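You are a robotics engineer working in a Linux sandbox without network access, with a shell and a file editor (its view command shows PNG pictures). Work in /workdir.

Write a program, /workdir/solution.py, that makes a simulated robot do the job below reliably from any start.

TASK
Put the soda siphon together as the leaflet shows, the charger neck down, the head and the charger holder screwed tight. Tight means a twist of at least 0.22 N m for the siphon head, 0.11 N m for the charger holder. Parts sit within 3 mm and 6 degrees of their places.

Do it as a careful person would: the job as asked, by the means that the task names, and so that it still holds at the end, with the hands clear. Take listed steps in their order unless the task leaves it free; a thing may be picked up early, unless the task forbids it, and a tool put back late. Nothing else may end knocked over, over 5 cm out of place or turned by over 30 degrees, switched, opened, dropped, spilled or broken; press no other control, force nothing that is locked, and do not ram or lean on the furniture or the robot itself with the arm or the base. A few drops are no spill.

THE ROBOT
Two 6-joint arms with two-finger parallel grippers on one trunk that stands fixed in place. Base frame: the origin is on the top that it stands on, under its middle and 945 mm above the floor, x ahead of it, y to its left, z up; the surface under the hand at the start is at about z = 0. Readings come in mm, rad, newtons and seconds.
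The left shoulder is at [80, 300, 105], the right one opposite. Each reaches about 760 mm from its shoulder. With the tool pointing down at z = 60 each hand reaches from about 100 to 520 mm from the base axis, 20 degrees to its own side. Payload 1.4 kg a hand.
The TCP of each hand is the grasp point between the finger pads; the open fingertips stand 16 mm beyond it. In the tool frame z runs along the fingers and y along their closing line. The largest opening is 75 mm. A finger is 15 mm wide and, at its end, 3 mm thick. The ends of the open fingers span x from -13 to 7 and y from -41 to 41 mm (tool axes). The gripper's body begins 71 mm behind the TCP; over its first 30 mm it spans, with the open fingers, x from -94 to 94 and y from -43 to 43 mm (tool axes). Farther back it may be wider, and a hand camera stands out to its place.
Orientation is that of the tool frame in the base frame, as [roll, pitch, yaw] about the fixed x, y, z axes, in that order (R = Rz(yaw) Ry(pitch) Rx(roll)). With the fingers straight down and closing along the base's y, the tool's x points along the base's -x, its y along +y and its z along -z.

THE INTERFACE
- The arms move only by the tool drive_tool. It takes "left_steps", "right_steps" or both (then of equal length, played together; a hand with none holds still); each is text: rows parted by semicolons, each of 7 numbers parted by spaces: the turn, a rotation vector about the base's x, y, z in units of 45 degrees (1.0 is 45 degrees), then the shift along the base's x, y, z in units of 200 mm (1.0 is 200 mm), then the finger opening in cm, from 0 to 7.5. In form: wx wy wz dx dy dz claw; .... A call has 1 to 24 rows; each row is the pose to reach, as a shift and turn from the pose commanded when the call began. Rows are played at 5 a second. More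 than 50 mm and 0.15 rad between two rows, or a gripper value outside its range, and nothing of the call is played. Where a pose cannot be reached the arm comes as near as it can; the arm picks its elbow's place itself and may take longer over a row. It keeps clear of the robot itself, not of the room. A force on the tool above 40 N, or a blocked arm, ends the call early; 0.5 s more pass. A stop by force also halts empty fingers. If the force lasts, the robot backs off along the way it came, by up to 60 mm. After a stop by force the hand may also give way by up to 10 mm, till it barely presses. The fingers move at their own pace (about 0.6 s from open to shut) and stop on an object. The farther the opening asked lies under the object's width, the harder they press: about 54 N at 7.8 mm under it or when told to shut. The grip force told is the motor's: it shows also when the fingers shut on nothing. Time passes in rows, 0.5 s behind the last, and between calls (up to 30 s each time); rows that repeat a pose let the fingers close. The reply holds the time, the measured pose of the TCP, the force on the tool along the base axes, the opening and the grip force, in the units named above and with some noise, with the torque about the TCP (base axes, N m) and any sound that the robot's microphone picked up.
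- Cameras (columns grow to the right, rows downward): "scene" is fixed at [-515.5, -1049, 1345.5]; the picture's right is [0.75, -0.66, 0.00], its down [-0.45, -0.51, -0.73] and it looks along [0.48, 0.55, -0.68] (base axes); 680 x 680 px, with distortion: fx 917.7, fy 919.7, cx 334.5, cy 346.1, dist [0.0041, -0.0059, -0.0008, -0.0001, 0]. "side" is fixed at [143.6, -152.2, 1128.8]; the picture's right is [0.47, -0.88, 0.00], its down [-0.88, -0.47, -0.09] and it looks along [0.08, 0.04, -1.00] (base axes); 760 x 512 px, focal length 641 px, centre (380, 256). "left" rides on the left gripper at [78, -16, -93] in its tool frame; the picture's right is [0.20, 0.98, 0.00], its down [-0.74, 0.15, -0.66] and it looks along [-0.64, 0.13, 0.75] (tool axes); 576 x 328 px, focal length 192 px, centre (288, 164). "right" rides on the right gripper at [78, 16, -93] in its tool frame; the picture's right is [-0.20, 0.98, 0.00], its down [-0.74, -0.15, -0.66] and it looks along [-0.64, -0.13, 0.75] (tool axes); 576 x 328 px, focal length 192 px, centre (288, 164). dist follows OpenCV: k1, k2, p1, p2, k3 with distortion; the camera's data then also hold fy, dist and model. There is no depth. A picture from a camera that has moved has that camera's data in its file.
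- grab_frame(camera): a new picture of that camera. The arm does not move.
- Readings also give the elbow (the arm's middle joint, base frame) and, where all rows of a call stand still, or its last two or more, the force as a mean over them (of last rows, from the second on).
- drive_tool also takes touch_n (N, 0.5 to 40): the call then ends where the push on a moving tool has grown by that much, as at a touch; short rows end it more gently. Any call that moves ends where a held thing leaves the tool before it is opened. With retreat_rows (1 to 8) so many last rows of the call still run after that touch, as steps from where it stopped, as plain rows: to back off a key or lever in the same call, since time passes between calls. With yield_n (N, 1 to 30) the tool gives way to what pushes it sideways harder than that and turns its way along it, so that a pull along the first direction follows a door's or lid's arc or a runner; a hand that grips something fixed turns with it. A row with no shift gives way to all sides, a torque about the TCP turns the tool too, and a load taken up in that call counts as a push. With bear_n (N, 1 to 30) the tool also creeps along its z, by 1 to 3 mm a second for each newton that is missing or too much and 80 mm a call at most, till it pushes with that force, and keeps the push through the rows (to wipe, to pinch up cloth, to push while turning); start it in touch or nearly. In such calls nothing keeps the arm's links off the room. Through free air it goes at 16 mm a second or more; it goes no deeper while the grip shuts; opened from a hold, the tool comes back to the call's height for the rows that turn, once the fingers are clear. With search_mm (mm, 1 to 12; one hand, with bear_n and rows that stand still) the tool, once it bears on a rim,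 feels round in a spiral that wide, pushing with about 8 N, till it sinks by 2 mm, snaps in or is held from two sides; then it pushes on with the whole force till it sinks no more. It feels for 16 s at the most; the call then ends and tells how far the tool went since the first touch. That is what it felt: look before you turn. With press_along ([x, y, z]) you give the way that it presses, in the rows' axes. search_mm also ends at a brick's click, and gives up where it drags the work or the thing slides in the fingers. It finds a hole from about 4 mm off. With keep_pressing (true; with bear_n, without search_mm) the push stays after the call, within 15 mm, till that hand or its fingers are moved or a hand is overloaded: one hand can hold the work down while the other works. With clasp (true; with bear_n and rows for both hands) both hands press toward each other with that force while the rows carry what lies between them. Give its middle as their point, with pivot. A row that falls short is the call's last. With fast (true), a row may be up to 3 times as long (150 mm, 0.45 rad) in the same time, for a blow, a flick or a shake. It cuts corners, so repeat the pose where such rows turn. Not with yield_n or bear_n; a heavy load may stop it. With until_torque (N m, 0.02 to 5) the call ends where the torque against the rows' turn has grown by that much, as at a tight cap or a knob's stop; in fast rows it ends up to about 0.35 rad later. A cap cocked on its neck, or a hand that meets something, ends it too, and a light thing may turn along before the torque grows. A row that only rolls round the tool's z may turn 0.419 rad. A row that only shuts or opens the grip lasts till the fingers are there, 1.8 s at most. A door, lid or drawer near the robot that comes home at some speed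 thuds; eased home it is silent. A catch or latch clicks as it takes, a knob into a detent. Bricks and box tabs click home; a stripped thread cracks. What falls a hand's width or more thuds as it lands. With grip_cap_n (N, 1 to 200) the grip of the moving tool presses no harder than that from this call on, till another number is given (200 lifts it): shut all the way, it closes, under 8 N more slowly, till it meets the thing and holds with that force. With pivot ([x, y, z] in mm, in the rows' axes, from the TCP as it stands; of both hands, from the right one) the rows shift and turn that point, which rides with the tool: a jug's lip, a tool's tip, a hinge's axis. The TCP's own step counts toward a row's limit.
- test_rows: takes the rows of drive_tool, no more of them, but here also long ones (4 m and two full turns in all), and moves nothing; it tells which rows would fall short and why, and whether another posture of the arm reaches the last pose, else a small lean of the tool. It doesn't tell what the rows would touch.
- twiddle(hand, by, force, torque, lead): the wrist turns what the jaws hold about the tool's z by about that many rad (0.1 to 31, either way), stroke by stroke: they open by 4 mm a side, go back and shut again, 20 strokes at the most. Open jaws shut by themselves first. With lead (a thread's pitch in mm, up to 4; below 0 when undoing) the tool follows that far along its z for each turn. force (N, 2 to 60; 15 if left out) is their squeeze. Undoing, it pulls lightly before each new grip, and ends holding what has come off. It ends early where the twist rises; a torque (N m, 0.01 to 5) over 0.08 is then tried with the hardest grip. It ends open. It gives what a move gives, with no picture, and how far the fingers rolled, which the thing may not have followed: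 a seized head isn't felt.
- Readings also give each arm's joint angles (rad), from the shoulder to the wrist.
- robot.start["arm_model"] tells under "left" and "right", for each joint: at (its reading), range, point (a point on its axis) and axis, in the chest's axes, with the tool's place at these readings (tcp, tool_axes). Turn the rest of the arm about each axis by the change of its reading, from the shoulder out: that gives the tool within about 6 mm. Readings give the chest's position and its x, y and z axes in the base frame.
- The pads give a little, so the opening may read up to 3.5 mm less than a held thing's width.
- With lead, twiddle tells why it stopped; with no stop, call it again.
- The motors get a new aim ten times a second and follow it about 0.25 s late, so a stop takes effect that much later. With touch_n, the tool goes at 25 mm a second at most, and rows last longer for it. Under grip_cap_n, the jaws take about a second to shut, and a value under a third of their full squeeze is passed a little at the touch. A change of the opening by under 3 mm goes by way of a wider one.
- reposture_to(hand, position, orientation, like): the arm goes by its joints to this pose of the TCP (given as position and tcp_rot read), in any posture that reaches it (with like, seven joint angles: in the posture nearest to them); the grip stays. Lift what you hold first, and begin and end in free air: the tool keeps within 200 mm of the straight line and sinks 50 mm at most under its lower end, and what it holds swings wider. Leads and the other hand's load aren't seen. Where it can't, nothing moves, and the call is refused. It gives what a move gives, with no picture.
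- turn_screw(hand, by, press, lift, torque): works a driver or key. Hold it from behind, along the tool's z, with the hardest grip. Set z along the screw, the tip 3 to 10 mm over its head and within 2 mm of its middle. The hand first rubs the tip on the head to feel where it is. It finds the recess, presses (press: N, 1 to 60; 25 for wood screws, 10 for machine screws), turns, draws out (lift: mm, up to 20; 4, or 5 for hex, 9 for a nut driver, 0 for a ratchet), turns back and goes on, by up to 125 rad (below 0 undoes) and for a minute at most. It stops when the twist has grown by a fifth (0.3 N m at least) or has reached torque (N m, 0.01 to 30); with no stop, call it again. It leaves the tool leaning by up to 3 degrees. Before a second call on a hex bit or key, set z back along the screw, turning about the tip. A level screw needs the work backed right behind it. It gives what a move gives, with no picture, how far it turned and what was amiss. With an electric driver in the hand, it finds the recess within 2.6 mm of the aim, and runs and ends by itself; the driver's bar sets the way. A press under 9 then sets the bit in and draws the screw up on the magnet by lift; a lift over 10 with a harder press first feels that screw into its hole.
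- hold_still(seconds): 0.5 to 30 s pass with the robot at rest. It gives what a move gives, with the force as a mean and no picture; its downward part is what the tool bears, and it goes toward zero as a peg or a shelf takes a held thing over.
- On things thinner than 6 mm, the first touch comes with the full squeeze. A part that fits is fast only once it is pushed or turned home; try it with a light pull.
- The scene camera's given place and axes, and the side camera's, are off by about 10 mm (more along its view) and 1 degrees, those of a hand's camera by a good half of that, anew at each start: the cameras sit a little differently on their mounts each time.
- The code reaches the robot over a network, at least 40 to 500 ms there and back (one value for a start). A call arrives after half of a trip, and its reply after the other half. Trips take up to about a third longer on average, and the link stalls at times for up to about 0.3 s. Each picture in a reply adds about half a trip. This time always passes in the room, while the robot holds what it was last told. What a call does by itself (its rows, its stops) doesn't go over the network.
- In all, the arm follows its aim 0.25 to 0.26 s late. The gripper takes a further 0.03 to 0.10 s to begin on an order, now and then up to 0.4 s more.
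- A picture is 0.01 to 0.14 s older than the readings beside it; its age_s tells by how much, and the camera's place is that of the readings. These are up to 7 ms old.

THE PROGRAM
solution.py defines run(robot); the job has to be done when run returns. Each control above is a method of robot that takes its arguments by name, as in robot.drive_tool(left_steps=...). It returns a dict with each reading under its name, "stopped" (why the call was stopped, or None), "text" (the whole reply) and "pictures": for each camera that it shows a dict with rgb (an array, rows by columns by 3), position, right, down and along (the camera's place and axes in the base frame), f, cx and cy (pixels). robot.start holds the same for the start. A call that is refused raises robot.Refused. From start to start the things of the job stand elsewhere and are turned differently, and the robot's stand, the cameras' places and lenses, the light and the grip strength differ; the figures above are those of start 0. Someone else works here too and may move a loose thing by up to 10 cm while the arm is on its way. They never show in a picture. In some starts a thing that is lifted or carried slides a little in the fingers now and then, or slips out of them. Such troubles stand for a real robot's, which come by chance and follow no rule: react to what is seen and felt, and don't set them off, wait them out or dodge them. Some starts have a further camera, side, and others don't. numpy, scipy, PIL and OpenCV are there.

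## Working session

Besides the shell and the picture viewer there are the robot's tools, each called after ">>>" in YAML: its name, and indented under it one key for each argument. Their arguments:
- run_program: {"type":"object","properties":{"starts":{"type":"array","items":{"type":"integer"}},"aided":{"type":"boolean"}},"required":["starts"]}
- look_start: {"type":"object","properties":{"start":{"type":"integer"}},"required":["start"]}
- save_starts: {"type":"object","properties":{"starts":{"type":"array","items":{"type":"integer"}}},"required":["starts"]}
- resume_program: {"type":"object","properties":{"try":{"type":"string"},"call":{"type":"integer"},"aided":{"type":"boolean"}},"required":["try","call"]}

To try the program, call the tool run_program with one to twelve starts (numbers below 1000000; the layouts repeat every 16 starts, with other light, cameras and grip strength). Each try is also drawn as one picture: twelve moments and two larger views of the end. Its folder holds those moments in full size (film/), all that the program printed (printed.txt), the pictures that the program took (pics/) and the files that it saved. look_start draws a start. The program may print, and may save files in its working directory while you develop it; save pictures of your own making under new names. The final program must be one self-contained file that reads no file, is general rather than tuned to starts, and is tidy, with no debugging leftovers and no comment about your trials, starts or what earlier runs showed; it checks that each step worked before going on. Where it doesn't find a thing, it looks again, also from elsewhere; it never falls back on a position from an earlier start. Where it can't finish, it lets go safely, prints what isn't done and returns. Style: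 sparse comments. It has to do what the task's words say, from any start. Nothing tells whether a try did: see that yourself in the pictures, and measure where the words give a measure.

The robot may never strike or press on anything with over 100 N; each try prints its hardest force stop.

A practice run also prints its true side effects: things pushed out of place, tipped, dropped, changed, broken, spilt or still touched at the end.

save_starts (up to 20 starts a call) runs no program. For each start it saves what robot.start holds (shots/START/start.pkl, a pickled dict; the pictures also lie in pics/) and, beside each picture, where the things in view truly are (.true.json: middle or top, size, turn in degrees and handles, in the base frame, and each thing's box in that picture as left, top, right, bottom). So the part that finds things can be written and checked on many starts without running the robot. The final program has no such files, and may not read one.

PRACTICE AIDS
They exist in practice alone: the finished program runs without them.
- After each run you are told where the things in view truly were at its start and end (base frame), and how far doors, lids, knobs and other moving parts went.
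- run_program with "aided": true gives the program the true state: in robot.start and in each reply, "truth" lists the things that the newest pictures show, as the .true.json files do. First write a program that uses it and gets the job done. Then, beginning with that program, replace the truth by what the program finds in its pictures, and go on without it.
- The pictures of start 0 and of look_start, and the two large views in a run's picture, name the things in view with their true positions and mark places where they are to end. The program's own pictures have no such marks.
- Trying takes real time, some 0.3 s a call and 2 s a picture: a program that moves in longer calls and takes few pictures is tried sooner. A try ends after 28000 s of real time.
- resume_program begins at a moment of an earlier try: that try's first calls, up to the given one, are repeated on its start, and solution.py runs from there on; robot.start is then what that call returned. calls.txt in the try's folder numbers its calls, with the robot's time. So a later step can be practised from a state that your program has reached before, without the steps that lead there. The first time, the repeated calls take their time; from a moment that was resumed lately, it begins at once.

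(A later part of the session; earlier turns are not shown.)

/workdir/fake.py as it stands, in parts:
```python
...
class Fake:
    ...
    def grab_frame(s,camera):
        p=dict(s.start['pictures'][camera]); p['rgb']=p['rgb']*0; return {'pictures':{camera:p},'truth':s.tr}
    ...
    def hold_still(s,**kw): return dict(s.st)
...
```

```bash
cd /workdir; cat lg.sh; grep -n "mount" runs/021_start232/dev.txt; awk '/mount tube/,/mount head/' runs/021_start232/dev.txt | cut -c1-200
```

```text
#!/bin/bash
# lg.sh RUN from to [grep]
awk -v a=$2 -v b=$3 '{n=substr($1,2)+0; if ($1 !~ /^\[/ || (n>=a && n<=b)) print}' /workdir/runs/$1*/dev.txt | grep -E "${4:-.}" | sed -E 's/ +/ /g; s/\[ /[/g; s/ \]/]/g; s/\.0([],])/\1/g; s/ [0-9]+s\]/]/' | cut -c1-${W:-190}
1:[0 0s] >> mount sleeve False t=0
146:[86 190s] >> mount tube False t=124
280:[159 335s] >> mount head False t=200
429:[268 910s] >> mount charger False t=392
504:[310 985s] >> mount holder False t=444
514:[314 994s] >> mount holder True t=451
[86 190s] >> mount tube False t=124
[87 194s] drive l 11 d [  0.6 345.8  56. ] w53  P [277.7 328.1 300.2] F [-0.6 -0.3  2. ] Tz 0.07 0.04 g 75.1 0.0  
[88 197s] drive r 8 d [  65.7 -239.1   93. ] w23  P [ 275.8 -333.1  298.1] F [ 0.5  1.2 -2. ] Tz -0.04 0.03 g 75.1 0.1  
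[88 197s] >> pick right tube 165/55 az75 t=131
[88 197s] >> approach right tube 165/55 az75 t=131
[89 201s] drive r 9 d [-43.  206.7 -25.4] w56  P [ 233.  -127.9  273.1] F [0.3 0.3 0.4] Tz 0.03 0.03 g 56.9 0.0  
[90 204s] drive r 9 d [-12.7 301.5 -53.6] w20  P [220.9 171.9 215.9] F [-0.9 -2.2 -2.2] Tz 0.03 0.0 g 56.9 0.2  
[91 205s]    see r riser True q0.92 n94 sh [1.4 2.  2.1] rot [ 2.2 -0.6 -0. ] est [229.8 220.8  91.3] [-0.5 -2.3] true [223.0, 218.0, 91.0] 2
[92 207s] drive r 6 d [  7.3  26.7 -32.1] w1  P [228.8 200.4 188.6] F [-0.3 -0.2  1. ] Tz 0.02 0.03 g 56.9 0.1  
[93 208s] drive r 1 d [-1.7  0.3 -1.8] w0  P [227.7 201.  186.3] F [-0.3  0.2 -0.5] Tz -0.03 0.05 g 56.9 0.1  
[94 209s]    see r riser True q0.86 n131 sh [-0.4  0.3  0.1] rot [ 0.4 -0.1 -0. ] est [229.6 221.   91.3] [-0.5 -2.4] true [223.0, 218.0, 91.0] 2
[95 211s] drive r 3 d [  2.6  13.4 -17.4] w0  P [230.4 213.1 168.7] F [-1.3 -1.4 -0.5] Tz -0.02 0.05 g 56.9 0.0  
[96 212s] drive r 1 d [-0.3  0.8 -0.4] w0  P [229.8 213.3 167.3] F [-0.7 -1.2 -0.5] Tz 0.01 0.04 g 56.9 0.1  
[97 213s] drive r 1 d [-0.1  0.7  0.4] w0  P [229.7 214.9 166.6] F [-0.5 -3.8 -1.9] Tz 0.03 0.02 g 56.9 0.1  
[98 214s] drive r 1 d [ 0.1 -0.6  0.8] w0  P [230.  215.3 168.6] F [ 0.4 -0.4 -0.2] Tz 0.02 0.03 g 56.9 0.1  
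[99 215s]    see r riser True q0.90 n159 sh [0.9 0.  1.8] rot [-0.8  0.3  0. ] est [230.  220.5  91.3] [-0.5 -2.2] true [223.0, 218.0, 91.0] 2
[100 216s] drive r 1 d [ 0.2 -1.2  1.7] w0  P [229.8 215.  168.5] F [ 0.1  0.8 -0.1] Tz 0.0 0.03 g 56.9 0.0  
[101 217s] drive r 1 d [ 0.  -0.9  1.2] w0  P [230.  214.2 167.8] F [ 0.9 -0.8 -0.6] Tz -0.03 0.02 g 56.9 0.0  
[102 219s] drive r 1 d [ 0.2 -0.2  1.2] w0  P [229.5 213.7 168. ] F [1.4 3.  0.5] Tz 0.03 0.02 g 56.9 0.0  
[103 220s]    see r riser True q0.88 n161 sh [0.9 0.9 1.1] rot [-0.7  0.3  0. ] est [230.4 220.5  91.4] [-0.4 -2.1] true [223.0, 218.0, 91.0] 2
[104 223s] drive r 2 d [0. 0. 0.] w0 {'grip_cap_n': 20} P [230.3 213.6 167.6] F [-0.2  2.1  0.2] Tz 0.02 0.03 g 27.2 17.4  
[105 224s]    see r riser True q0.93 n128 sh [2.2 3.4 0.5] rot [-1.3  0.7  0. ] est [229.7 219.1  92.9] [-0.1 -1.2] true [223.0, 218.0, 91.0] 2
[106 228s] drive r 8 d [-0.3 -0.7 72.2] w0  P [229.1 211.3 244.2] F [-0.7 -2.3 -1.4] Tz 0.02 0.07 g 27.2 17.1  
[107 230s]    see r riser True q0.88 n118 sh [ 2.2  4.7 -0.9] rot [-0.6  0.5  0. ] est [228.8 217.6 170.1] [-0.1 -1.6] true [222.0, 218.0, 168.0] 3
[107 230s] >> insert right t=153
[108 235s] drive r 10 d [  60.1 -255.7  131.7] w30  P [289.2 -40.2 372.3] F [ 0.4  0.9 -0.1] Tz -0.01 -0.01 g 26.9 16.3  
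[109 237s]    see r riser True q0.66 n118 sh [ 1.9  1.  -1.8] rot [ 0.3 -1.   0. ] est [290.  -36.  298.3] [-0.4 -0. ] true [281.0, -34.0, 300.0] 2
[109 237s]    see r bottle False q0.00 n0 sh [0.1 3.6 0.1] rot [ 0.7  0.5 -1.7] est [291.6 -38.   90.2] [-0.1  0.2] true [284.0, -38.0, 90.0] 0
[109 237s]    see r bottle False q0.00 n0 sh [-0.7  3.   2.2] rot [ 0.7  0.5 -1.9] est [291.6 -38.   90.2] [-0.1  0.2] true [284.0, -38.0, 90.0] 0
[109 237s] >> post right () t=157
[110 242s] drive l 9 d [ -54.5 -291.3  -79.9] w41  P [218.9  39.4 222.2] F [ 0.3 -1.   0.1] Tz -0.01 0.02 g 75.1 0.1  
[111 243s]    see r riser True q0.67 n117 sh [ 1.7  0.6 -0.9] rot [-0.2 -0.7 -0. ] est [289.8 -37.2 299.3] [-0.6  0.1] true [281.0, -34.0, 300.0] 2
[111 243s]    see r bottle False q0.00 n0 sh [ 1.   2.4 -0.2] rot [0. 0. 0.] est [291.6 -38.   90.2] [-0.1  0.2] true [284.0, -38.0, 90.0] 0
[111 243s]    see r bottle False q0.00 n0 sh [ 2.2  2.6 -2.4] rot [0. 0. 0.] est [291.6 -38.   90.2] [-0.1  0.2] true [284.0, -38.0, 90.0] 0
[112 245s]    see l bottle True q0.78 n136 sh [0.4 0.7 0.8] rot [-0.8 -0.  -0. ] est [291.6 -38.   90.2] [-0.1  0.2] true [284.0, -38.0, 90.0] 0
[112 245s]    see l riser True q0.72 n88 sh [1.7 2.6 2.1] rot [ 0.4 -0.3  0. ] est [291.2 -34.9 301. ] [-0.9 -0.4] true [281.0, -34.0, 300.0] 2
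[112 245s] OFFSET [1.2 3.2] h 215.8 [-0.9 -0.6]
[113 248s] drive r 3 d [  0.4  -0.6 -21.5] w1  P [289.7 -42.9 352.4] F [1.  1.6 1.9] Tz 0.04 -0.01 g 26.9 16.5  
[114 249s] drive r 1 d [ 0.5  0.4 -0.2] w0  P [289.7 -42.9 352.2] F [0.7 1.5 0.5] Tz 0.01 -0.06 g 26.9 16.5  
[115 250s] drive r 1 d [ 0.5  0.6 -0.1] w0  P [289.4 -42.6 352.1] F [ 0.1  0.3 -0.5] Tz -0.02 -0.03 g 26.9 16.0  
[116 252s] drive r 1 d [ 0.8  0.2 -0.6] w0  P [290.1 -42.2 351.6] F [0.4 0.1 0.4] Tz -0.05 -0.04 g 26.9 15.9  
[117 253s]    see r riser True q0.69 n117 sh [ 2.2  1.4 -0.8] rot [ 0.  -0.3  0. ] est [290.8 -37.7 279.8] [-0.1  0.3] true [281.0, -37.0, 279.0] 1
[117 253s]    see r bottle False q0.00 n0 sh [0.7 2.9 0.7] rot [0. 0. 0.] est [291.6 -37.9  90.2] [-0.1  0.2] true [284.0, -38.0, 90.0] 0
[117 253s]    see r bottle False q0.00 n0 sh [0.3 1.9 2.3] rot [0. 0. 0.] est [291.6 -37.9  90.2] [-0.1  0.2] true [284.0, -38.0, 90.0] 0
[118 255s]    see l bottle True q0.76 n136 sh [-0.   0.2  0.3] rot [-0.3 -0.1  0. ] est [291.6 -37.9  90.2] [-0.1  0.2] true [284.0, -38.0, 90.0] 0
[118 255s]    see l riser True q0.78 n104 sh [-1.   1.1  0.5] rot [-0.2 -0.4  0. ] est [290.9 -37.7 280.7] [-0.3  0.3] true [281.0, -37.0, 279.0] 1
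[118 255s] OFFSET [-0.2 -0.5] h 195.5 [-0.2  0. ]
[118 255s] << centre 4.22
[118 255s] >> post right ([ 0.8 -0.6 -0.1]) t=165
[119 261s] drive l 14 d [103.  -14.7 -17.9] w69  P [325.   22.1 202.4] F [-3.6  0.2 -2.1] Tz 0.0 -0.03 g 75.1 0.0  
[120 262s]    see r riser True q0.78 n113 sh [-4.5 -3.3 -1.9] rot [-0.5  0.1 -0. ] est [290.3 -37.3 279.1] [-0.1  0.4] true [281.0, -37.0, 279.0] 1
[120 262s]    see r bottle False q0.00 n0 sh [-3.2  0.4 -0.4] rot [ 0.7  0.5 -1.7] est [291.6 -37.9  90.2] [-0.1  0.2] true [284.0, -38.0, 90.0] 0
[120 263s]    see r bottle False q0.00 n0 sh [-2.2  0.6 -2.2] rot [ 0.7  0.5 -1.8] est [291.6 -37.9  90.2] [-0.1  0.2] true [284.0, -38.0, 90.0] 0
[121 264s]    see l bottle True q0.78 n174 sh [-2.6 -1.1 -1.6] rot [-0.4  0.4 -0. ] est [291.5 -37.9  90.1] [-0.1  0.2] true [284.0, -38.0, 90.0] 0
[121 264s]    see l riser True q0.83 n76 sh [-2.8 -2.8  0.1] rot [-0.1 -0.7  0. ] est [289.3 -36.5 278.4] [-0.3  0.6] true [281.0, -37.0, 279.0] 1
[121 264s] OFFSET [-1.7  0.2] h 193.3 [-0.3  0.4]
[122 266s] drive r 1 d [ 2.4 -0.7  0.4] w0  P [291.6 -43.6 351.3] F [-0.1  0.7 -1.1] Tz -0.01 -0.01 g 26.9 16.6  
[123 268s] drive r 1 d [0.4 0.3 0.7] w0  P [293.1 -44.3 352.3] F [-0.1  0.7  1.9] Tz 0.02 0.04 g 26.9 16.1  
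[124 269s] drive r 1 d [-0.6  1.1  0. ] w0  P [292.7 -43.8 352.2] F [-0.5 -0.2 -0.1] Tz -0.01 0.01 g 26.9 16.8  
[125 270s] drive r 1 d [-0.3  0.8  0. ] w0  P [292.2 -42.3 352. ] F [ 0.  -0.8 -0.1] Tz 0.02 0.01 g 26.9 15.9  
[126 272s]    see r riser True q0.79 n113 sh [-5.1 -3.8 -0.4] rot [-0.3  0.3 -0. ] est [291.2 -37.2 279.3] [-0.1  0.3] true [284.0, -38.0, 280.0] 1
[126 272s]    see r bottle False q0.00 n0 sh [2.4 0.4 0.2] rot [0. 0. 0.] est [291.5 -37.9  90.1] [-0.   0.2] true [284.0, -38.0, 90.0] 0
[126 272s]    see r bottle False q0.00 n0 sh [-0.9  2.8  3. ] rot [0. 0. 0.] est [291.5 -37.9  90.1] [-0.   0.2] true [284.0, -38.0, 90.0] 0
[127 274s]    see l bottle True q0.78 n173 sh [ 0.1 -0.8  0. ] rot [-0.5  0.3 -0. ] est [291.6 -37.9  90.1] [-0.   0.2] true [284.0, -38.0, 90.0] 0
[127 274s]    see l riser True q0.85 n74 sh [ 0.6 -2.4  0.9] rot [-0.1 -0.1  0. ] est [292.1 -37.9 279.4] [-0.3  0.3] true [284.0, -38.0, 280.0] 1
[127 274s] OFFSET [ 0.9 -0.8] h 194.3 [-0.2  0.1]
[128 276s] drive r 1 d [-0.3  0.5  0.2] w0  P [292.6 -41.8 352.5] F [-0.6 -0.5 -1.4] Tz -0.03 0.02 g 26.9 16.8  
[129 277s] drive r 1 d [-0.5 -0.4  0.2] w0  P [291.9 -41.4 353.5] F [ 0.2 -1.2 -2.5] Tz 0.0 0.02 g 26.9 16.0  
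[130 279s] drive r 1 d [-0.1 -0.7 -0.7] w0  P [292.7 -41.8 353.5] F [ 0.4 -0.6  0.4] Tz -0.01 -0.04 g 26.9 16.5  
[131 280s] drive r 1 d [-0.8 -0.1 -0.3] w0  P [292.3 -41.5 353.2] F [-0.5  0.9  1.1] Tz 0.01 0.02 g 26.9 16.4  
[132 282s]    see r riser True q0.78 n113 sh [-4.8 -3.5  0.6] rot [-0.3  0.2  0. ] est [291.9 -36.8 278.8] [0.1 0.2] true [284.0, -36.0, 281.0] 1
[132 282s]    see r bottle False q0.00 n0 sh [0.4 1.3 2.4] rot [0. 0. 0.] est [291.6 -37.9  90.1] [-0.   0.2] true [284.0, -38.0, 90.0] 0
[132 282s]    see r bottle False q0.00 n0 sh [-0.3  2.   2.8] rot [ 0.7  0.5 -1.7] est [291.6 -37.9  90.1] [-0.   0.2] true [284.0, -38.0, 90.0] 0
[133 283s]    see l bottle True q0.79 n173 sh [-0.  -0.3 -0.2] rot [-0.4  0.3 -0. ] est [291.6 -37.9  90.1] [-0.   0.2] true [284.0, -38.0, 90.0] 0
[133 283s]    see l riser True q0.83 n74 sh [-1.5 -2.1  2.4] rot [-0.1 -0.1  0. ] est [291.3 -36.3 279.6] [0.  0.1] true [284.0, -36.0, 281.0] 1
[133 283s] OFFSET [-0.4  1.2] h 194.5 [ 0.1 -0.1]
[134 285s] drive r 1 d [ 0.4 -0.6 -0.3] w0  P [292.6 -41.8 353.1] F [-0.6 -0.5  1.3] Tz -0.01 0.01 g 26.9 16.6  
[135 287s] drive r 1 d [ 0.1 -0.5 -0.1] w0  P [292.6 -42.7 352.7] F [1.3 1.3 2.6] Tz -0.06 -0.02 g 26.9 16.4  
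[136 288s] drive r 1 d [ 0.3  0.2 -0.7] w0  P [292.6 -42.6 352.4] F [0.6 0.4 1. ] Tz -0.02 -0.01 g 26.9 16.7  
[137 289s]    see r riser True q0.79 n112 sh [-4.  -2.9  1.1] rot [-0.3  0.2  0. ] est [291.4 -37.2 279. ] [0.1 0.1] true [283.0, -37.0, 280.0] 0
[137 289s]    see r bottle False q0.00 n0 sh [0.8 2.2 0.7] rot [0. 0. 0.] est [291.6 -37.9  90.1] [-0.   0.2] true [284.0, -38.0, 90.0] 0
[137 289s]    see r bottle False q0.00 n0 sh [-0.9  5.5 -0. ] rot [0. 0. 0.] est [291.6 -37.9  90.1] [-0.   0.2] true [284.0, -38.0, 90.0] 0
[138 291s]    see l bottle True q0.80 n173 sh [ 0.1 -0.2  0.1] rot [-0.4  0.2  0. ] est [291.7 -37.9  90.1] [-0.   0.2] true [284.0, -38.0, 90.0] 0
[138 291s]    see l riser True q0.85 n74 sh [-1.5 -2.5  1.7] rot [-0.  -0.2  0. ] est [291.  -37.  279.2] [0.1 0.1] true [283.0, -37.0, 280.0] 0
[138 291s] OFFSET [-0.8  0.4] h 194.1 [ 0.1 -0.1]
[139 293s] drive r 1 d [ 0.6 -0.2  0.1] w0  P [292.6 -42.5 352.3] F [0.4 0.5 1.1] Tz -0.03 -0.02 g 26.9 16.0  
[140 296s] drive r 1 d [ 0.4 -0.1  0.1] w0  P [292.8 -42.8 352.2] F [-0.1 -0.1  0.6] Tz -0.01 0.02 g 26.9 16.3  
[141 297s]    see r riser True q0.80 n113 sh [-4.5 -3.3  1.2] rot [-0.1  0.1 -0. ] est [291.2 -37.4 279.1] [-0.2  0.3] true [284.0, -37.0, 280.0] 1
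[141 297s]    see r bottle False q0.00 n0 sh [0.2 3.  0.8] rot [0. 0. 0.] est [291.7 -37.9  90.1] [-0.   0.2] true [284.0, -38.0, 90.0] 0
[141 297s]    see r bottle False q0.00 n0 sh [ 0.7  3.4 -0.5] rot [0. 0. 0.] est [291.7 -37.9  90.1] [-0.   0.2] true [284.0, -38.0, 90.0] 0
[142 298s]    see l bottle True q0.79 n175 sh [ 0.1  0.  -0. ] rot [-0.4  0.2 -0. ] est [291.7 -37.9  90.1] [-0.   0.2] true [284.0, -38.0, 90.0] 0
[142 298s]    see l riser True q0.84 n76 sh [-0.4 -1.8  1.3] rot [0. 0. 0.] est [291.2 -37.4 279.2] [-0.2  0.3] true [284.0, -37.0, 280.0] 1
[142 298s] OFFSET [-0.1 -0.3] h 194.1 [-0.2  0.1]
[142 298s] << centre 1.82
[142 298s] >> lower right t=185
[143 301s] drive r 2 d [  0.4  -0.1 -15.2] w0  P [293.5 -43.  336.8] F [-0.1  0.8  1.1] Tz 0.01 0.03 g 26.9 16.3  
[144 302s]    see r riser True q0.85 n113 sh [-3.3 -2.4  1.7] rot [-0.2  0.   0. ] est [291.5 -38.6 263.2] [0.2 0.7] true [284.0, -38.0, 264.0] 0
[144 302s]    see r bottle False q0.00 n0 sh [ 2.3  1.6 -0.3] rot [0. 0. 0.] est [291.7 -37.9  90.1] [-0.   0.2] true [284.0, -38.0, 90.0] 0
[144 302s]    see r bottle False q0.00 n0 sh [ 2.7 -1.3  2.1] rot [ 0.7  0.5 -1.7] est [291.7 -37.9  90.1] [-0.   0.2] true [284.0, -38.0, 90.0] 0
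[145 304s]    see l bottle True q0.78 n172 sh [ 0.   0.1 -0.1] rot [-0.4  0.2 -0. ] est [291.7 -37.8  90.1] [-0.   0.2] true [284.0, -38.0, 90.0] 0
[145 304s]    see l riser True q0.85 n78 sh [-1.4 -2.8  0. ] rot [ 0.2 -0.2  0. ] est [291.2 -38.5 263.3] [0.2 0.7] true [284.0, -38.0, 264.0] 0
[145 304s] OFFSET [-0.8 -2. ] h 178.1 [0.2 0.5]
[146 307s] drive r 5 d [  0.4  -0.  -38.5] w0  P [294.7 -42.5 298.4] F [1.  1.7 2. ] Tz -0.05 -0.04 g 26.9 16.3  
[147 308s]    see r riser True q0.75 n113 sh [-3.1 -2.3  1.6] rot [ 0.1 -0.5  0. ] est [291.7 -38.1 224.4] [0.1 0.6] true [286.0, -38.0, 225.0] 0
[147 309s]    see r bottle False q0.00 n0 sh [ 4.4 -1.6  0.8] rot [0. 0. 0.] est [291.8 -37.8  90.1] [-0.   0.2] true [284.0, -38.0, 90.0] 0
[147 309s]    see r bottle False q0.00 n0 sh [ 5.1 -3.7  1.8] rot [ 0.9  0.6 -1.8] est [291.8 -37.8  90.1] [-0.   0.2] true [284.0, -38.0, 90.0] 0
[148 310s]    see l bottle True q0.77 n172 sh [ 0.1  0.2 -0.1] rot [-0.4  0.3 -0. ] est [291.8 -37.7  90.1] [-0.   0.2] true [284.0, -38.0, 90.0] 0
[148 310s]    see l riser True q0.86 n78 sh [-0.5 -4.4  0. ] rot [ 0.2 -0.2  0. ] est [293.1 -36.7 225.8] [-0.1  0.2] true [286.0, -38.0, 225.0] 0
[148 310s] OFFSET [1.5 0.5] h 140.7 [-0.2  0. ]
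[149 315s] drive r 7 d [ -1.1  -0.9 -50.4] w0  P [293.1 -44.  248. ] F [0.8 1.9 1.9] Tz -0.03 -0.03 g 26.9 16.2  
[150 316s]    see r riser True q0.64 n85 sh [0.5 0.  1.4] rot [ 0.4 -0.1  0. ] est [291.5 -39.2 174.6] [0.1 0.4] true [284.0, -40.0, 175.0] 0
[150 316s]    see r bottle True q0.61 n89 sh [ 1.1  0.7 -0.1] rot [ 1.4 -1.   0. ] est [291.6 -37.8  90.1] [-0.   0.2] true [284.0, -38.0, 90.0] 0
[151 318s]    see l bottle True q0.78 n172 sh [ 0.   0.2 -0.1] rot [-0.3  0.3 -0. ] est [291.6 -37.7  90.1] [-0.   0.2] true [284.0, -38.0, 90.0] 0
[151 318s]    see l riser True q0.83 n68 sh [-0.2 -1.4  1.5] rot [ 0.8 -0.4  0. ] est [291.5 -39.  174.8] [0.  0.5] true [284.0, -40.0, 175.0] 0
[151 318s] OFFSET [-0.3 -1.7] h 89.7 [0.  0.3]
[152 323s] drive r 7 d [  0.5   0.6 -47.5] w0  P [293.4 -43.3 199.8] F [0.  1.4 0.2] Tz 0.02 0.03 g 26.9 16.5  
[153 324s]    see r riser True q0.77 n32 sh [-0.1  0.4  1.4] rot [ 0.1  0.3 -0. ] est [291.2 -38.5 126.5] [0.2 0.7] true [285.0, -39.0, 127.0] 0
[153 324s]    see r bottle True q0.63 n129 sh [-0.2  1.  -0.6] rot [ 0.6 -0.1  0. ] est [291.4 -37.2  90.1] [0.1 0.1] true [284.0, -38.0, 90.0] 0
[154 326s]    see l bottle True q0.80 n168 sh [ 0.2 -0.8  0.2] rot [-0.3  0.1 -0. ] est [291.5 -37.3  90.1] [0.1 0.1] true [284.0, -38.0, 90.0] 0
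[154 326s]    see l riser True q0.80 n37 sh [ 0.8 -1.2 -0.4] rot [-0.1  0.9 -0. ] est [291.6 -39.1 126.8] [0.4 0.8] true [285.0, -39.0, 127.0] 0
[154 326s] OFFSET [ 0.6 -0.9] h 41.7 [0.3 0.7]
[154 326s] << lower True
[154 326s] >> let_go right t=196
[155 328s] drive r 1 d [ 0.1 -0.  -0.7] w1  P [293.4 -43.5 199.7] F [0.6 0.4 1. ] Tz 0.01 0.01 g 26.9 16.2  
[156 330s] drive r 2 d [ 0. -0.  0.] w0  P [293.1 -43.1 199.7] F [ 0.  -0.6 -0.1] Tz 0.01 0.0 g 57.0 0.1  
[157 332s] drive r 3 d [-20.9 -21.4  39.8] w0  P [274.1 -63.6 237.7] F [ 0.3 -0.3 -1.6] Tz -0.01 0.0 g 57.0 0.1  
[157 332s] << let_go tube
[157 332s] >> seated tube 29 left t=200
[158 333s]    see r bottle True q0.68 n89 sh [ 0.1  0.6 -0.7] rot [ 0.7 -0.9 -0. ] est [291.2 -37.5  90.1] [0.1 0.1] true [284.0, -38.0, 90.0] 0
[158 333s]    see r riser True q0.83 n43 sh [-2.1 -2.9  0.4] rot [ 0.2 -1.  -0. ] est [292.4 -38.  113.7] [-0.7 -0.1] true [285.0, -39.0, 114.0] 0
[159 335s]    see l bottle True q0.79 n162 sh [ 0.  -0.3  0.4] rot [-0.2  0.1 -0. ] est [291.2 -37.2  90.1] [0.1 0.1] true [284.0, -38.0, 90.0] 0
[159 335s]    see l riser True q0.84 n29 sh [0.5 0.5 0.1] rot [-0.2  1.4 -0. ] est [291.6 -38.2 113.7] [0.  0.1] true [285.0, -39.0, 114.0] 0
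[159 335s] SEAT riser tube dz -0.4 top off [ 0.3 -1. ] lean [-0.1  0. ]
[159 335s] << seated True
[159 335s] >> mount head False t=200
```

```bash
cd /workdir; cat > probe.py <<'E'
import numpy as np, cv2
def run(robot):
    r=robot.start
    print(r['text'][:1500])
    r=robot.hold_still(seconds=0.5)
    print(r['text'][:900])
    for cam in ('left','right','scene'):
        r=robot.grab_frame(camera=cam)
        cv2.imwrite(f'probe_{cam}.png',r['pictures'][cam]['rgb'][:,:,::-1])
        for t in r.get('truth',[]): print(cam,t['name'],t['centre'],t.get('tilt'))
E
cp probe.py solution.py
```

```text
(no output)
```

>>> resume_program:
  try: "020_start232"
  call: 151
  aided: true

```text
start 232: the program ran to its end; ended at 234 s after 4 calls; force stops 0; side effects: siphon sleeve is still touched; siphon riser is still touched; picture: runs/022_start232/film.png
truly, at the start (base frame, mm): siphon bottle middle [284.0, -38.0, 90.0], turned -19.0 degrees; measuring sleeve middle [236.0, 350.0, 30.0], turned 17.0 degrees; riser tube middle [223.0, 218.0, 91.0], turned -65.0 degrees; gas charger middle [255.0, 181.0, 68.0], turned -52.0 degrees; siphon head middle [255.0, -250.0, 32.0], turned -77.0 degrees; charger holder middle [349.0, -160.0, 33.0], turned 104.0 degrees; leaflet middle [543.0, -256.0, 133.0], turned -89.0 degrees; parts block middle [224.0, 220.0, 26.0], turned -52.0 degrees; napkin caddy middle [725.0, 365.0, -59.0], turned -90.0 degrees; round tray middle [270.0, -700.0, 12.0], turned -90.0 degrees
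truly, at the end (base frame, mm): siphon bottle middle [284.0, -38.0, 90.0], turned -19.0 degrees; measuring sleeve middle [284.0, -38.0, 160.0], turned -81.0 degrees; riser tube middle [286.0, -37.0, 125.0], turned -99.0 degrees; gas charger middle [255.0, 181.0, 68.0], turned -52.0 degrees; siphon head middle [255.0, -250.0, 32.0], turned -77.0 degrees; charger holder middle [349.0, -160.0, 33.0], turned 104.0 degrees; parts block middle [224.0, 220.0, 26.0], turned -52.0 degrees; leaflet middle [543.0, -256.0, 133.0], turned -89.0 degrees
4.6]
left_tcp_rot: [3.107, 0.742, 2.735]
left_force: [0.4, 0.2, 0.4]
left_ft_torque: [0.01, 0.04, -0.01]
left_gripper_width: 74.7
left_gripper_force: 0.1
left_joint angles: [1.461, -0.164, 0.0, 1.735, 1.178, 2.22, 0.934]
left_elbow: [57.5, 322.9, 366.2]
right_position: [291.1, -42.4, 196.7]
right_tcp_rot: [-3.126, 1.024, -2.347]
right_force: [-0.4, 0.4, 1.5]
right_ft_torque: [-0.03, -0.05, 0.03]
right_gripper_width: 27.1
right_gripper_force: 16.9
right_joint angles: [0.876, -0.421, 0.0, 2.178, 0.361, 1.658, 0.044]
right_elbow: [3.2, -366.4, 345.7]
right joints allow a turn about the tool's z of: [2.094, -2.094]
chest position: [-0.0, -0.1, 104.9]
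chest axes: [[1.0, 0.0, 0.0], [0.0, 1.0, 0.0], [0.0, 0.0, 1.0]]
time_s: 233.1
left_position: [163.4, 25.0, 204.6]
left_tcp_rot: [3.107, 0.742, 2.735]
left_force: [0.4, -0.4, 0.3]
left_mean force: [0.17, -0.1, 0.14]
left_ft_torque: [-0.01, -0.02, 0.04]
left_gripper_width: 74.7
left_gripper_force: 0.1
left_joint angles: [1.461, -0.164, 0.0, 1.735, 1.178, 2.22, 0.934]
left_elbow: [57.5, 322.9, 366.2]
right_position: [291.2, -42.6, 196.7]
right_tcp_rot: [-3.124, 1.024, -2.347]
right_force: [-0.3, 1.7, 1.9]
right_mean force: [0.83, 1.06, 2.41]
right_ft_torque: [0.0, -0.02, 0.01]
right_gripper_width: 27.1
right_gripper_force: 16.6
right_joint angles: [0.876, -0.421, 0.0, 2.178, 0.361, 1.658, 0.042]
right_elbow: [3.2, -366.4, 345.7]
chest position: [-0.0, -0.1, 104.9]
chest axes: [[1.0, 0.0, 0.0], [0.0, 1.0, 0.0], [0.0, 0.0, 1.0]]
left siphon bottle [284.0, -38.0, 90.0] 0
left measuring sleeve [284.0, -38.0, 160.0] 2
left riser tube [286.0, -37.0, 125.0] 4
left gas charger [255.0, 181.0, 68.0] 0
left siphon head [255.0, -250.0, 32.0] 0
left charger holder [349.0, -160.0, 33.0] 0
left parts block [224.0, 220.0, 26.0] 0
left leaflet [543.0, -256.0, 133.0] 0
right siphon bottle [284.0, -38.0, 90.0] 0
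right measuring sleeve [284.0, -38.0, 160.0] 2
right riser tube [286.0, -37.0, 125.0] 4
right gas charger [255.0, 181.0, 68.0] 0
right siphon head [255.0, -250.0, 32.0] 0
right charger holder [349.0, -160.0, 33.0] 0
right parts block [224.0, 220.0, 26.0] 0
right leaflet [543.0, -256.0, 133.0] 0
scene siphon bottle [284.0, -38.0, 90.0] 0
scene measuring sleeve [284.0, -38.0, 160.0] 2
scene riser tube [286.0, -37.0, 125.0] 4
scene gas charger [255.0, 181.0, 68.0] 0
scene siphon head [255.0, -250.0, 32.0] 0
scene charger holder [349.0, -160.0, 33.0] 0
scene parts block [224.0, 220.0, 26.0] 0
scene leaflet [543.0, -256.0, 133.0] 0
```

```bash
cd /workdir; ls -R runs/022_start232 | head -40; python3 -c "
import cv2,numpy as np
d='runs/022_start232/'
a=[cv2.resize(cv2.imread(d+f'probe_{c}.png')[::-1,::-1],None,fx=1.8,fy=1.8,interpolation=cv2.INTER_CUBIC) for c in ('left','right')]
cv2.imwrite('v/a.png',(255*(np.vstack(a)/255.)**.7).astype(np.uint8))"
```

```text
runs/022_start232:
calls.txt
film
film.png
pics
printed.txt
probe_left.png
probe_right.png
probe_scene.png
solution.py

runs/022_start232/film:
00_0s.png
01_22s.png
02_35s.png
03_53s.png
04_76s.png
05_106s.png
06_118s.png
07_139s.png
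08_165s.png
09_196s.png
10_218s.png
11_234s.png

runs/022_start232/pics:
182_left.json
182_left.png
183_right.json
183_right.png
184_scene.json
184_scene.png
```

View /workdir/v/a.png

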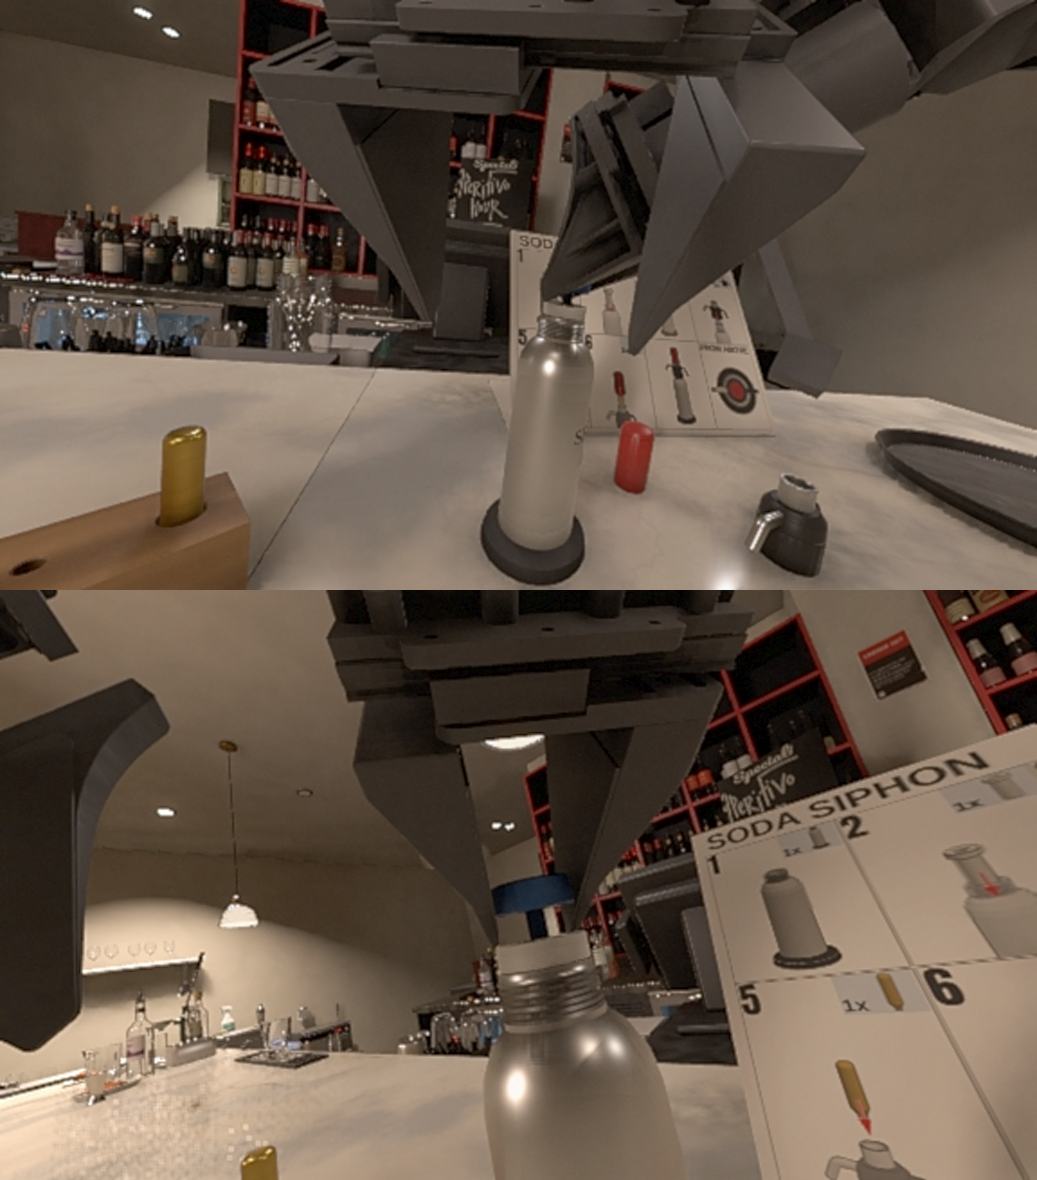

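```bash
cd /workdir; cat > probe.py <<'E'
import numpy as np, cv2
def run(robot):
    r=robot.hold_still(seconds=0.5)
    print({k:r[k] for k in ('time_s','right_position','right_tcp_rot','right_mean force','right_gripper_width','left_position')})
    for cam in ('left','right'):
        r=robot.grab_frame(camera=cam)
        cv2.imwrite(f'probe_{cam}.png',r['pictures'][cam]['rgb'][:,:,::-1])
        print([(t['name'],t['centre'],t.get('tilt')) for t in r.get('truth',[]) if t['name'].split()[-1] in ('bottle','sleeve','tube')])
E
cp probe.py solution.py
```

```text
(no output)
```

>>> resume_program:
  try: "020_start232"
  call: 138
  aided: true

```text
start 232: the program ran to its end; ended at 218 s after 3 calls; force stops 0; side effects: siphon riser is still touched; picture: runs/023_start232/film.png
truly, at the start (base frame, mm): siphon bottle middle [284.0, -38.0, 90.0], turned -19.0 degrees; measuring sleeve middle [236.0, 350.0, 30.0], turned 17.0 degrees; riser tube middle [223.0, 218.0, 91.0], turned -65.0 degrees; gas charger middle [255.0, 181.0, 68.0], turned -52.0 degrees; siphon head middle [255.0, -250.0, 32.0], turned -77.0 degrees; charger holder middle [349.0, -160.0, 33.0], turned 104.0 degrees; leaflet middle [543.0, -256.0, 133.0], turned -89.0 degrees; parts block middle [224.0, 220.0, 26.0], turned -52.0 degrees; napkin caddy middle [725.0, 365.0, -59.0], turned -90.0 degrees; round tray middle [270.0, -700.0, 12.0], turned -90.0 degrees
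truly, at the end (base frame, mm): siphon bottle middle [284.0, -38.0, 90.0], turned -19.0 degrees; measuring sleeve middle [284.0, -38.0, 160.0], turned -79.0 degrees; riser tube middle [284.0, -39.0, 278.0], turned -98.0 degrees; gas charger middle [255.0, 181.0, 68.0], turned -52.0 degrees; siphon head middle [255.0, -250.0, 32.0], turned -77.0 degrees; charger holder middle [349.0, -160.0, 33.0], turned 104.0 degrees; parts block middle [224.0, 220.0, 26.0], turned -52.0 degrees; leaflet middle [543.0, -256.0, 133.0], turned -89.0 degrees
{'time_s': 217.5, 'right_position': [293.8, -41.4, 350.4], 'right_tcp_rot': [-3.107, 0.953, -2.333], 'right_mean force': [-0.01, -0.11, -0.46], 'right_gripper_width': 27.0, 'left_position': [163.5, 25.2, 204.9]}
[('siphon bottle', [284.0, -38.0, 90.0], 0), ('measuring sleeve', [284.0, -38.0, 160.0], 0), ('riser tube', [284.0, -39.0, 278.0], 1)]
[('siphon bottle', [284.0, -38.0, 90.0], 0), ('measuring sleeve', [284.0, -38.0, 160.0], 0), ('riser tube', [284.0, -39.0, 278.0], 1)]
```

>>> resume_program:
  try: "020_start232"
  call: 145
  aided: true

```text
start 232: the program ran to its end; ended at 227 s after 3 calls; force stops 0; side effects: siphon riser is still touched; picture: runs/024_start232/film.png
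truly, at the start (base frame, mm): siphon bottle middle [284.0, -38.0, 90.0], turned -19.0 degrees; measuring sleeve middle [236.0, 350.0, 30.0], turned 17.0 degrees; riser tube middle [223.0, 218.0, 91.0], turned -65.0 degrees; gas charger middle [255.0, 181.0, 68.0], turned -52.0 degrees; siphon head middle [255.0, -250.0, 32.0], turned -77.0 degrees; charger holder middle [349.0, -160.0, 33.0], turned 104.0 degrees; leaflet middle [543.0, -256.0, 133.0], turned -89.0 degrees; parts block middle [224.0, 220.0, 26.0], turned -52.0 degrees; napkin caddy middle [725.0, 365.0, -59.0], turned -90.0 degrees; round tray middle [270.0, -700.0, 12.0], turned -90.0 degrees
truly, at the end (base frame, mm): siphon bottle middle [284.0, -38.0, 90.0], turned -19.0 degrees; measuring sleeve middle [284.0, -39.0, 160.0], turned -79.0 degrees; riser tube middle [283.0, -39.0, 172.0], turned -100.0 degrees; gas charger middle [255.0, 181.0, 68.0], turned -52.0 degrees; siphon head middle [255.0, -250.0, 32.0], turned -77.0 degrees; charger holder middle [349.0, -160.0, 33.0], turned 104.0 degrees; parts block middle [224.0, 220.0, 26.0], turned -52.0 degrees; leaflet middle [543.0, -256.0, 133.0], turned -89.0 degrees
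{'time_s': 225.8, 'right_position': [293.2, -42.0, 246.1], 'right_tcp_rot': [-3.112, 0.949, -2.339], 'right_mean force': [0.04, 0.65, 0.47], 'right_gripper_width': 27.1, 'left_position': [163.4, 25.0, 204.6]}
[('siphon bottle', [284.0, -38.0, 90.0], 0), ('measuring sleeve', [284.0, -39.0, 160.0], 0), ('riser tube', [283.0, -39.0, 172.0], 0)]
[('siphon bottle', [284.0, -38.0, 90.0], 0), ('measuring sleeve', [284.0, -39.0, 160.0], 0), ('riser tube', [283.0, -39.0, 172.0], 0)]
```

>>> resume_program:
  try: "020_start232"
  call: 148
  aided: true

```text
start 232: the program ran to its end; ended at 230 s after 3 calls; force stops 0; side effects: siphon riser is still touched; picture: runs/025_start232/film.png
truly, at the start (base frame, mm): siphon bottle middle [284.0, -38.0, 90.0], turned -19.0 degrees; measuring sleeve middle [236.0, 350.0, 30.0], turned 17.0 degrees; riser tube middle [223.0, 218.0, 91.0], turned -65.0 degrees; gas charger middle [255.0, 181.0, 68.0], turned -52.0 degrees; siphon head middle [255.0, -250.0, 32.0], turned -77.0 degrees; charger holder middle [349.0, -160.0, 33.0], turned 104.0 degrees; leaflet middle [543.0, -256.0, 133.0], turned -89.0 degrees; parts block middle [224.0, 220.0, 26.0], turned -52.0 degrees; napkin caddy middle [725.0, 365.0, -59.0], turned -90.0 degrees; round tray middle [270.0, -700.0, 12.0], turned -90.0 degrees
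truly, at the end (base frame, mm): siphon bottle middle [284.0, -38.0, 90.0], turned -19.0 degrees; measuring sleeve middle [284.0, -39.0, 160.0], turned -79.0 degrees; riser tube middle [284.0, -39.0, 126.0], turned -98.0 degrees; gas charger middle [255.0, 181.0, 68.0], turned -52.0 degrees; siphon head middle [255.0, -250.0, 32.0], turned -77.0 degrees; charger holder middle [349.0, -160.0, 33.0], turned 104.0 degrees; parts block middle [224.0, 220.0, 26.0], turned -52.0 degrees; leaflet middle [543.0, -256.0, 133.0], turned -89.0 degrees
{'time_s': 229.5, 'right_position': [292.8, -41.7, 198.8], 'right_tcp_rot': [-3.113, 0.951, -2.339], 'right_mean force': [-0.03, 0.45, 0.29], 'right_gripper_width': 27.1, 'left_position': [163.4, 25.0, 204.6]}
[('siphon bottle', [284.0, -38.0, 90.0], 0), ('measuring sleeve', [284.0, -39.0, 160.0], 0), ('riser tube', [284.0, -39.0, 126.0], 0)]
[('siphon bottle', [284.0, -38.0, 90.0], 0), ('measuring sleeve', [284.0, -39.0, 160.0], 0), ('riser tube', [284.0, -39.0, 126.0], 0)]
```

>>> resume_program:
  try: "020_start232"
  call: 259
  aided: true

```text
start 232: the program ran to its end; ended at 359 s after 3 calls; force stops 0; side effects: siphon sleeve is still touched; siphon riser is still touched; picture: runs/026_start232/film.png
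truly, at the start (base frame, mm): siphon bottle middle [284.0, -38.0, 90.0], turned -19.0 degrees; measuring sleeve middle [236.0, 350.0, 30.0], turned 17.0 degrees; riser tube middle [223.0, 218.0, 91.0], turned -65.0 degrees; gas charger middle [255.0, 181.0, 68.0], turned -52.0 degrees; siphon head middle [255.0, -250.0, 32.0], turned -77.0 degrees; charger holder middle [349.0, -160.0, 33.0], turned 104.0 degrees; leaflet middle [543.0, -256.0, 133.0], turned -89.0 degrees; parts block middle [224.0, 220.0, 26.0], turned -52.0 degrees; napkin caddy middle [725.0, 365.0, -59.0], turned -90.0 degrees; round tray middle [270.0, -700.0, 12.0], turned -90.0 degrees
truly, at the end (base frame, mm): siphon bottle middle [291.0, -29.0, 94.0], turned -21.0 degrees; measuring sleeve middle [296.0, -22.0, 163.0], turned -79.0 degrees; riser tube middle [293.0, -25.0, 124.0], turned -101.0 degrees; gas charger middle [255.0, 181.0, 68.0], turned -52.0 degrees; siphon head middle [255.0, -250.0, 32.0], turned -77.0 degrees; charger holder middle [349.0, -160.0, 33.0], turned 104.0 degrees; parts block middle [224.0, 220.0, 26.0], turned -52.0 degrees; leaflet middle [543.0, -256.0, 133.0], turned -89.0 degrees
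{'time_s': 358.4, 'right_position': [308.6, -20.8, 194.4], 'right_tcp_rot': [-3.096, 1.012, -2.335], 'right_mean force': [-1.48, -1.95, 8.93], 'right_gripper_width': 27.1, 'left_position': [239.4, 54.2, 202.5]}
[('siphon bottle', [291.0, -29.0, 94.0], 6), ('measuring sleeve', [296.0, -22.0, 163.0], 7), ('riser tube', [293.0, -25.0, 124.0], 7)]
[('siphon bottle', [291.0, -29.0, 94.0], 6), ('measuring sleeve', [296.0, -22.0, 163.0], 7), ('riser tube', [293.0, -25.0, 124.0], 7)]
```

>>> resume_program:
  try: "020_start232"
  call: 266
  aided: true

```text
start 232: the program ran to its end; ended at 371 s after 3 calls; force stops 0; side effects: siphon sleeve is still touched; siphon riser is still touched; picture: runs/027_start232/film.png
truly, at the start (base frame, mm): siphon bottle middle [284.0, -38.0, 90.0], turned -19.0 degrees; measuring sleeve middle [236.0, 350.0, 30.0], turned 17.0 degrees; riser tube middle [223.0, 218.0, 91.0], turned -65.0 degrees; gas charger middle [255.0, 181.0, 68.0], turned -52.0 degrees; siphon head middle [255.0, -250.0, 32.0], turned -77.0 degrees; charger holder middle [349.0, -160.0, 33.0], turned 104.0 degrees; leaflet middle [543.0, -256.0, 133.0], turned -89.0 degrees; parts block middle [224.0, 220.0, 26.0], turned -52.0 degrees; napkin caddy middle [725.0, 365.0, -59.0], turned -90.0 degrees; round tray middle [270.0, -700.0, 12.0], turned -90.0 degrees
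truly, at the end (base frame, mm): siphon bottle middle [283.0, -36.0, 90.0], turned -21.0 degrees; measuring sleeve middle [282.0, -35.0, 265.0], turned -83.0 degrees; riser tube middle [280.0, -37.0, 229.0], turned -102.0 degrees; gas charger middle [255.0, 181.0, 68.0], turned -52.0 degrees; siphon head middle [255.0, -250.0, 32.0], turned -77.0 degrees; charger holder middle [349.0, -160.0, 33.0], turned 104.0 degrees; parts block middle [224.0, 220.0, 26.0], turned -52.0 degrees; leaflet middle [543.0, -256.0, 133.0], turned -89.0 degrees
{'time_s': 370.5, 'right_position': [293.5, -35.9, 302.6], 'right_tcp_rot': [-3.089, 0.763, -2.325], 'right_mean force': [-0.58, -0.85, -1.69], 'right_gripper_width': 27.1, 'left_position': [241.0, 54.1, 220.6]}
[('siphon bottle', [283.0, -36.0, 90.0], 0), ('measuring sleeve', [282.0, -35.0, 265.0], 2), ('riser tube', [280.0, -37.0, 229.0], 4)]
[('siphon bottle', [283.0, -36.0, 90.0], 0), ('measuring sleeve', [282.0, -35.0, 265.0], 2), ('riser tube', [280.0, -37.0, 229.0], 4)]
```

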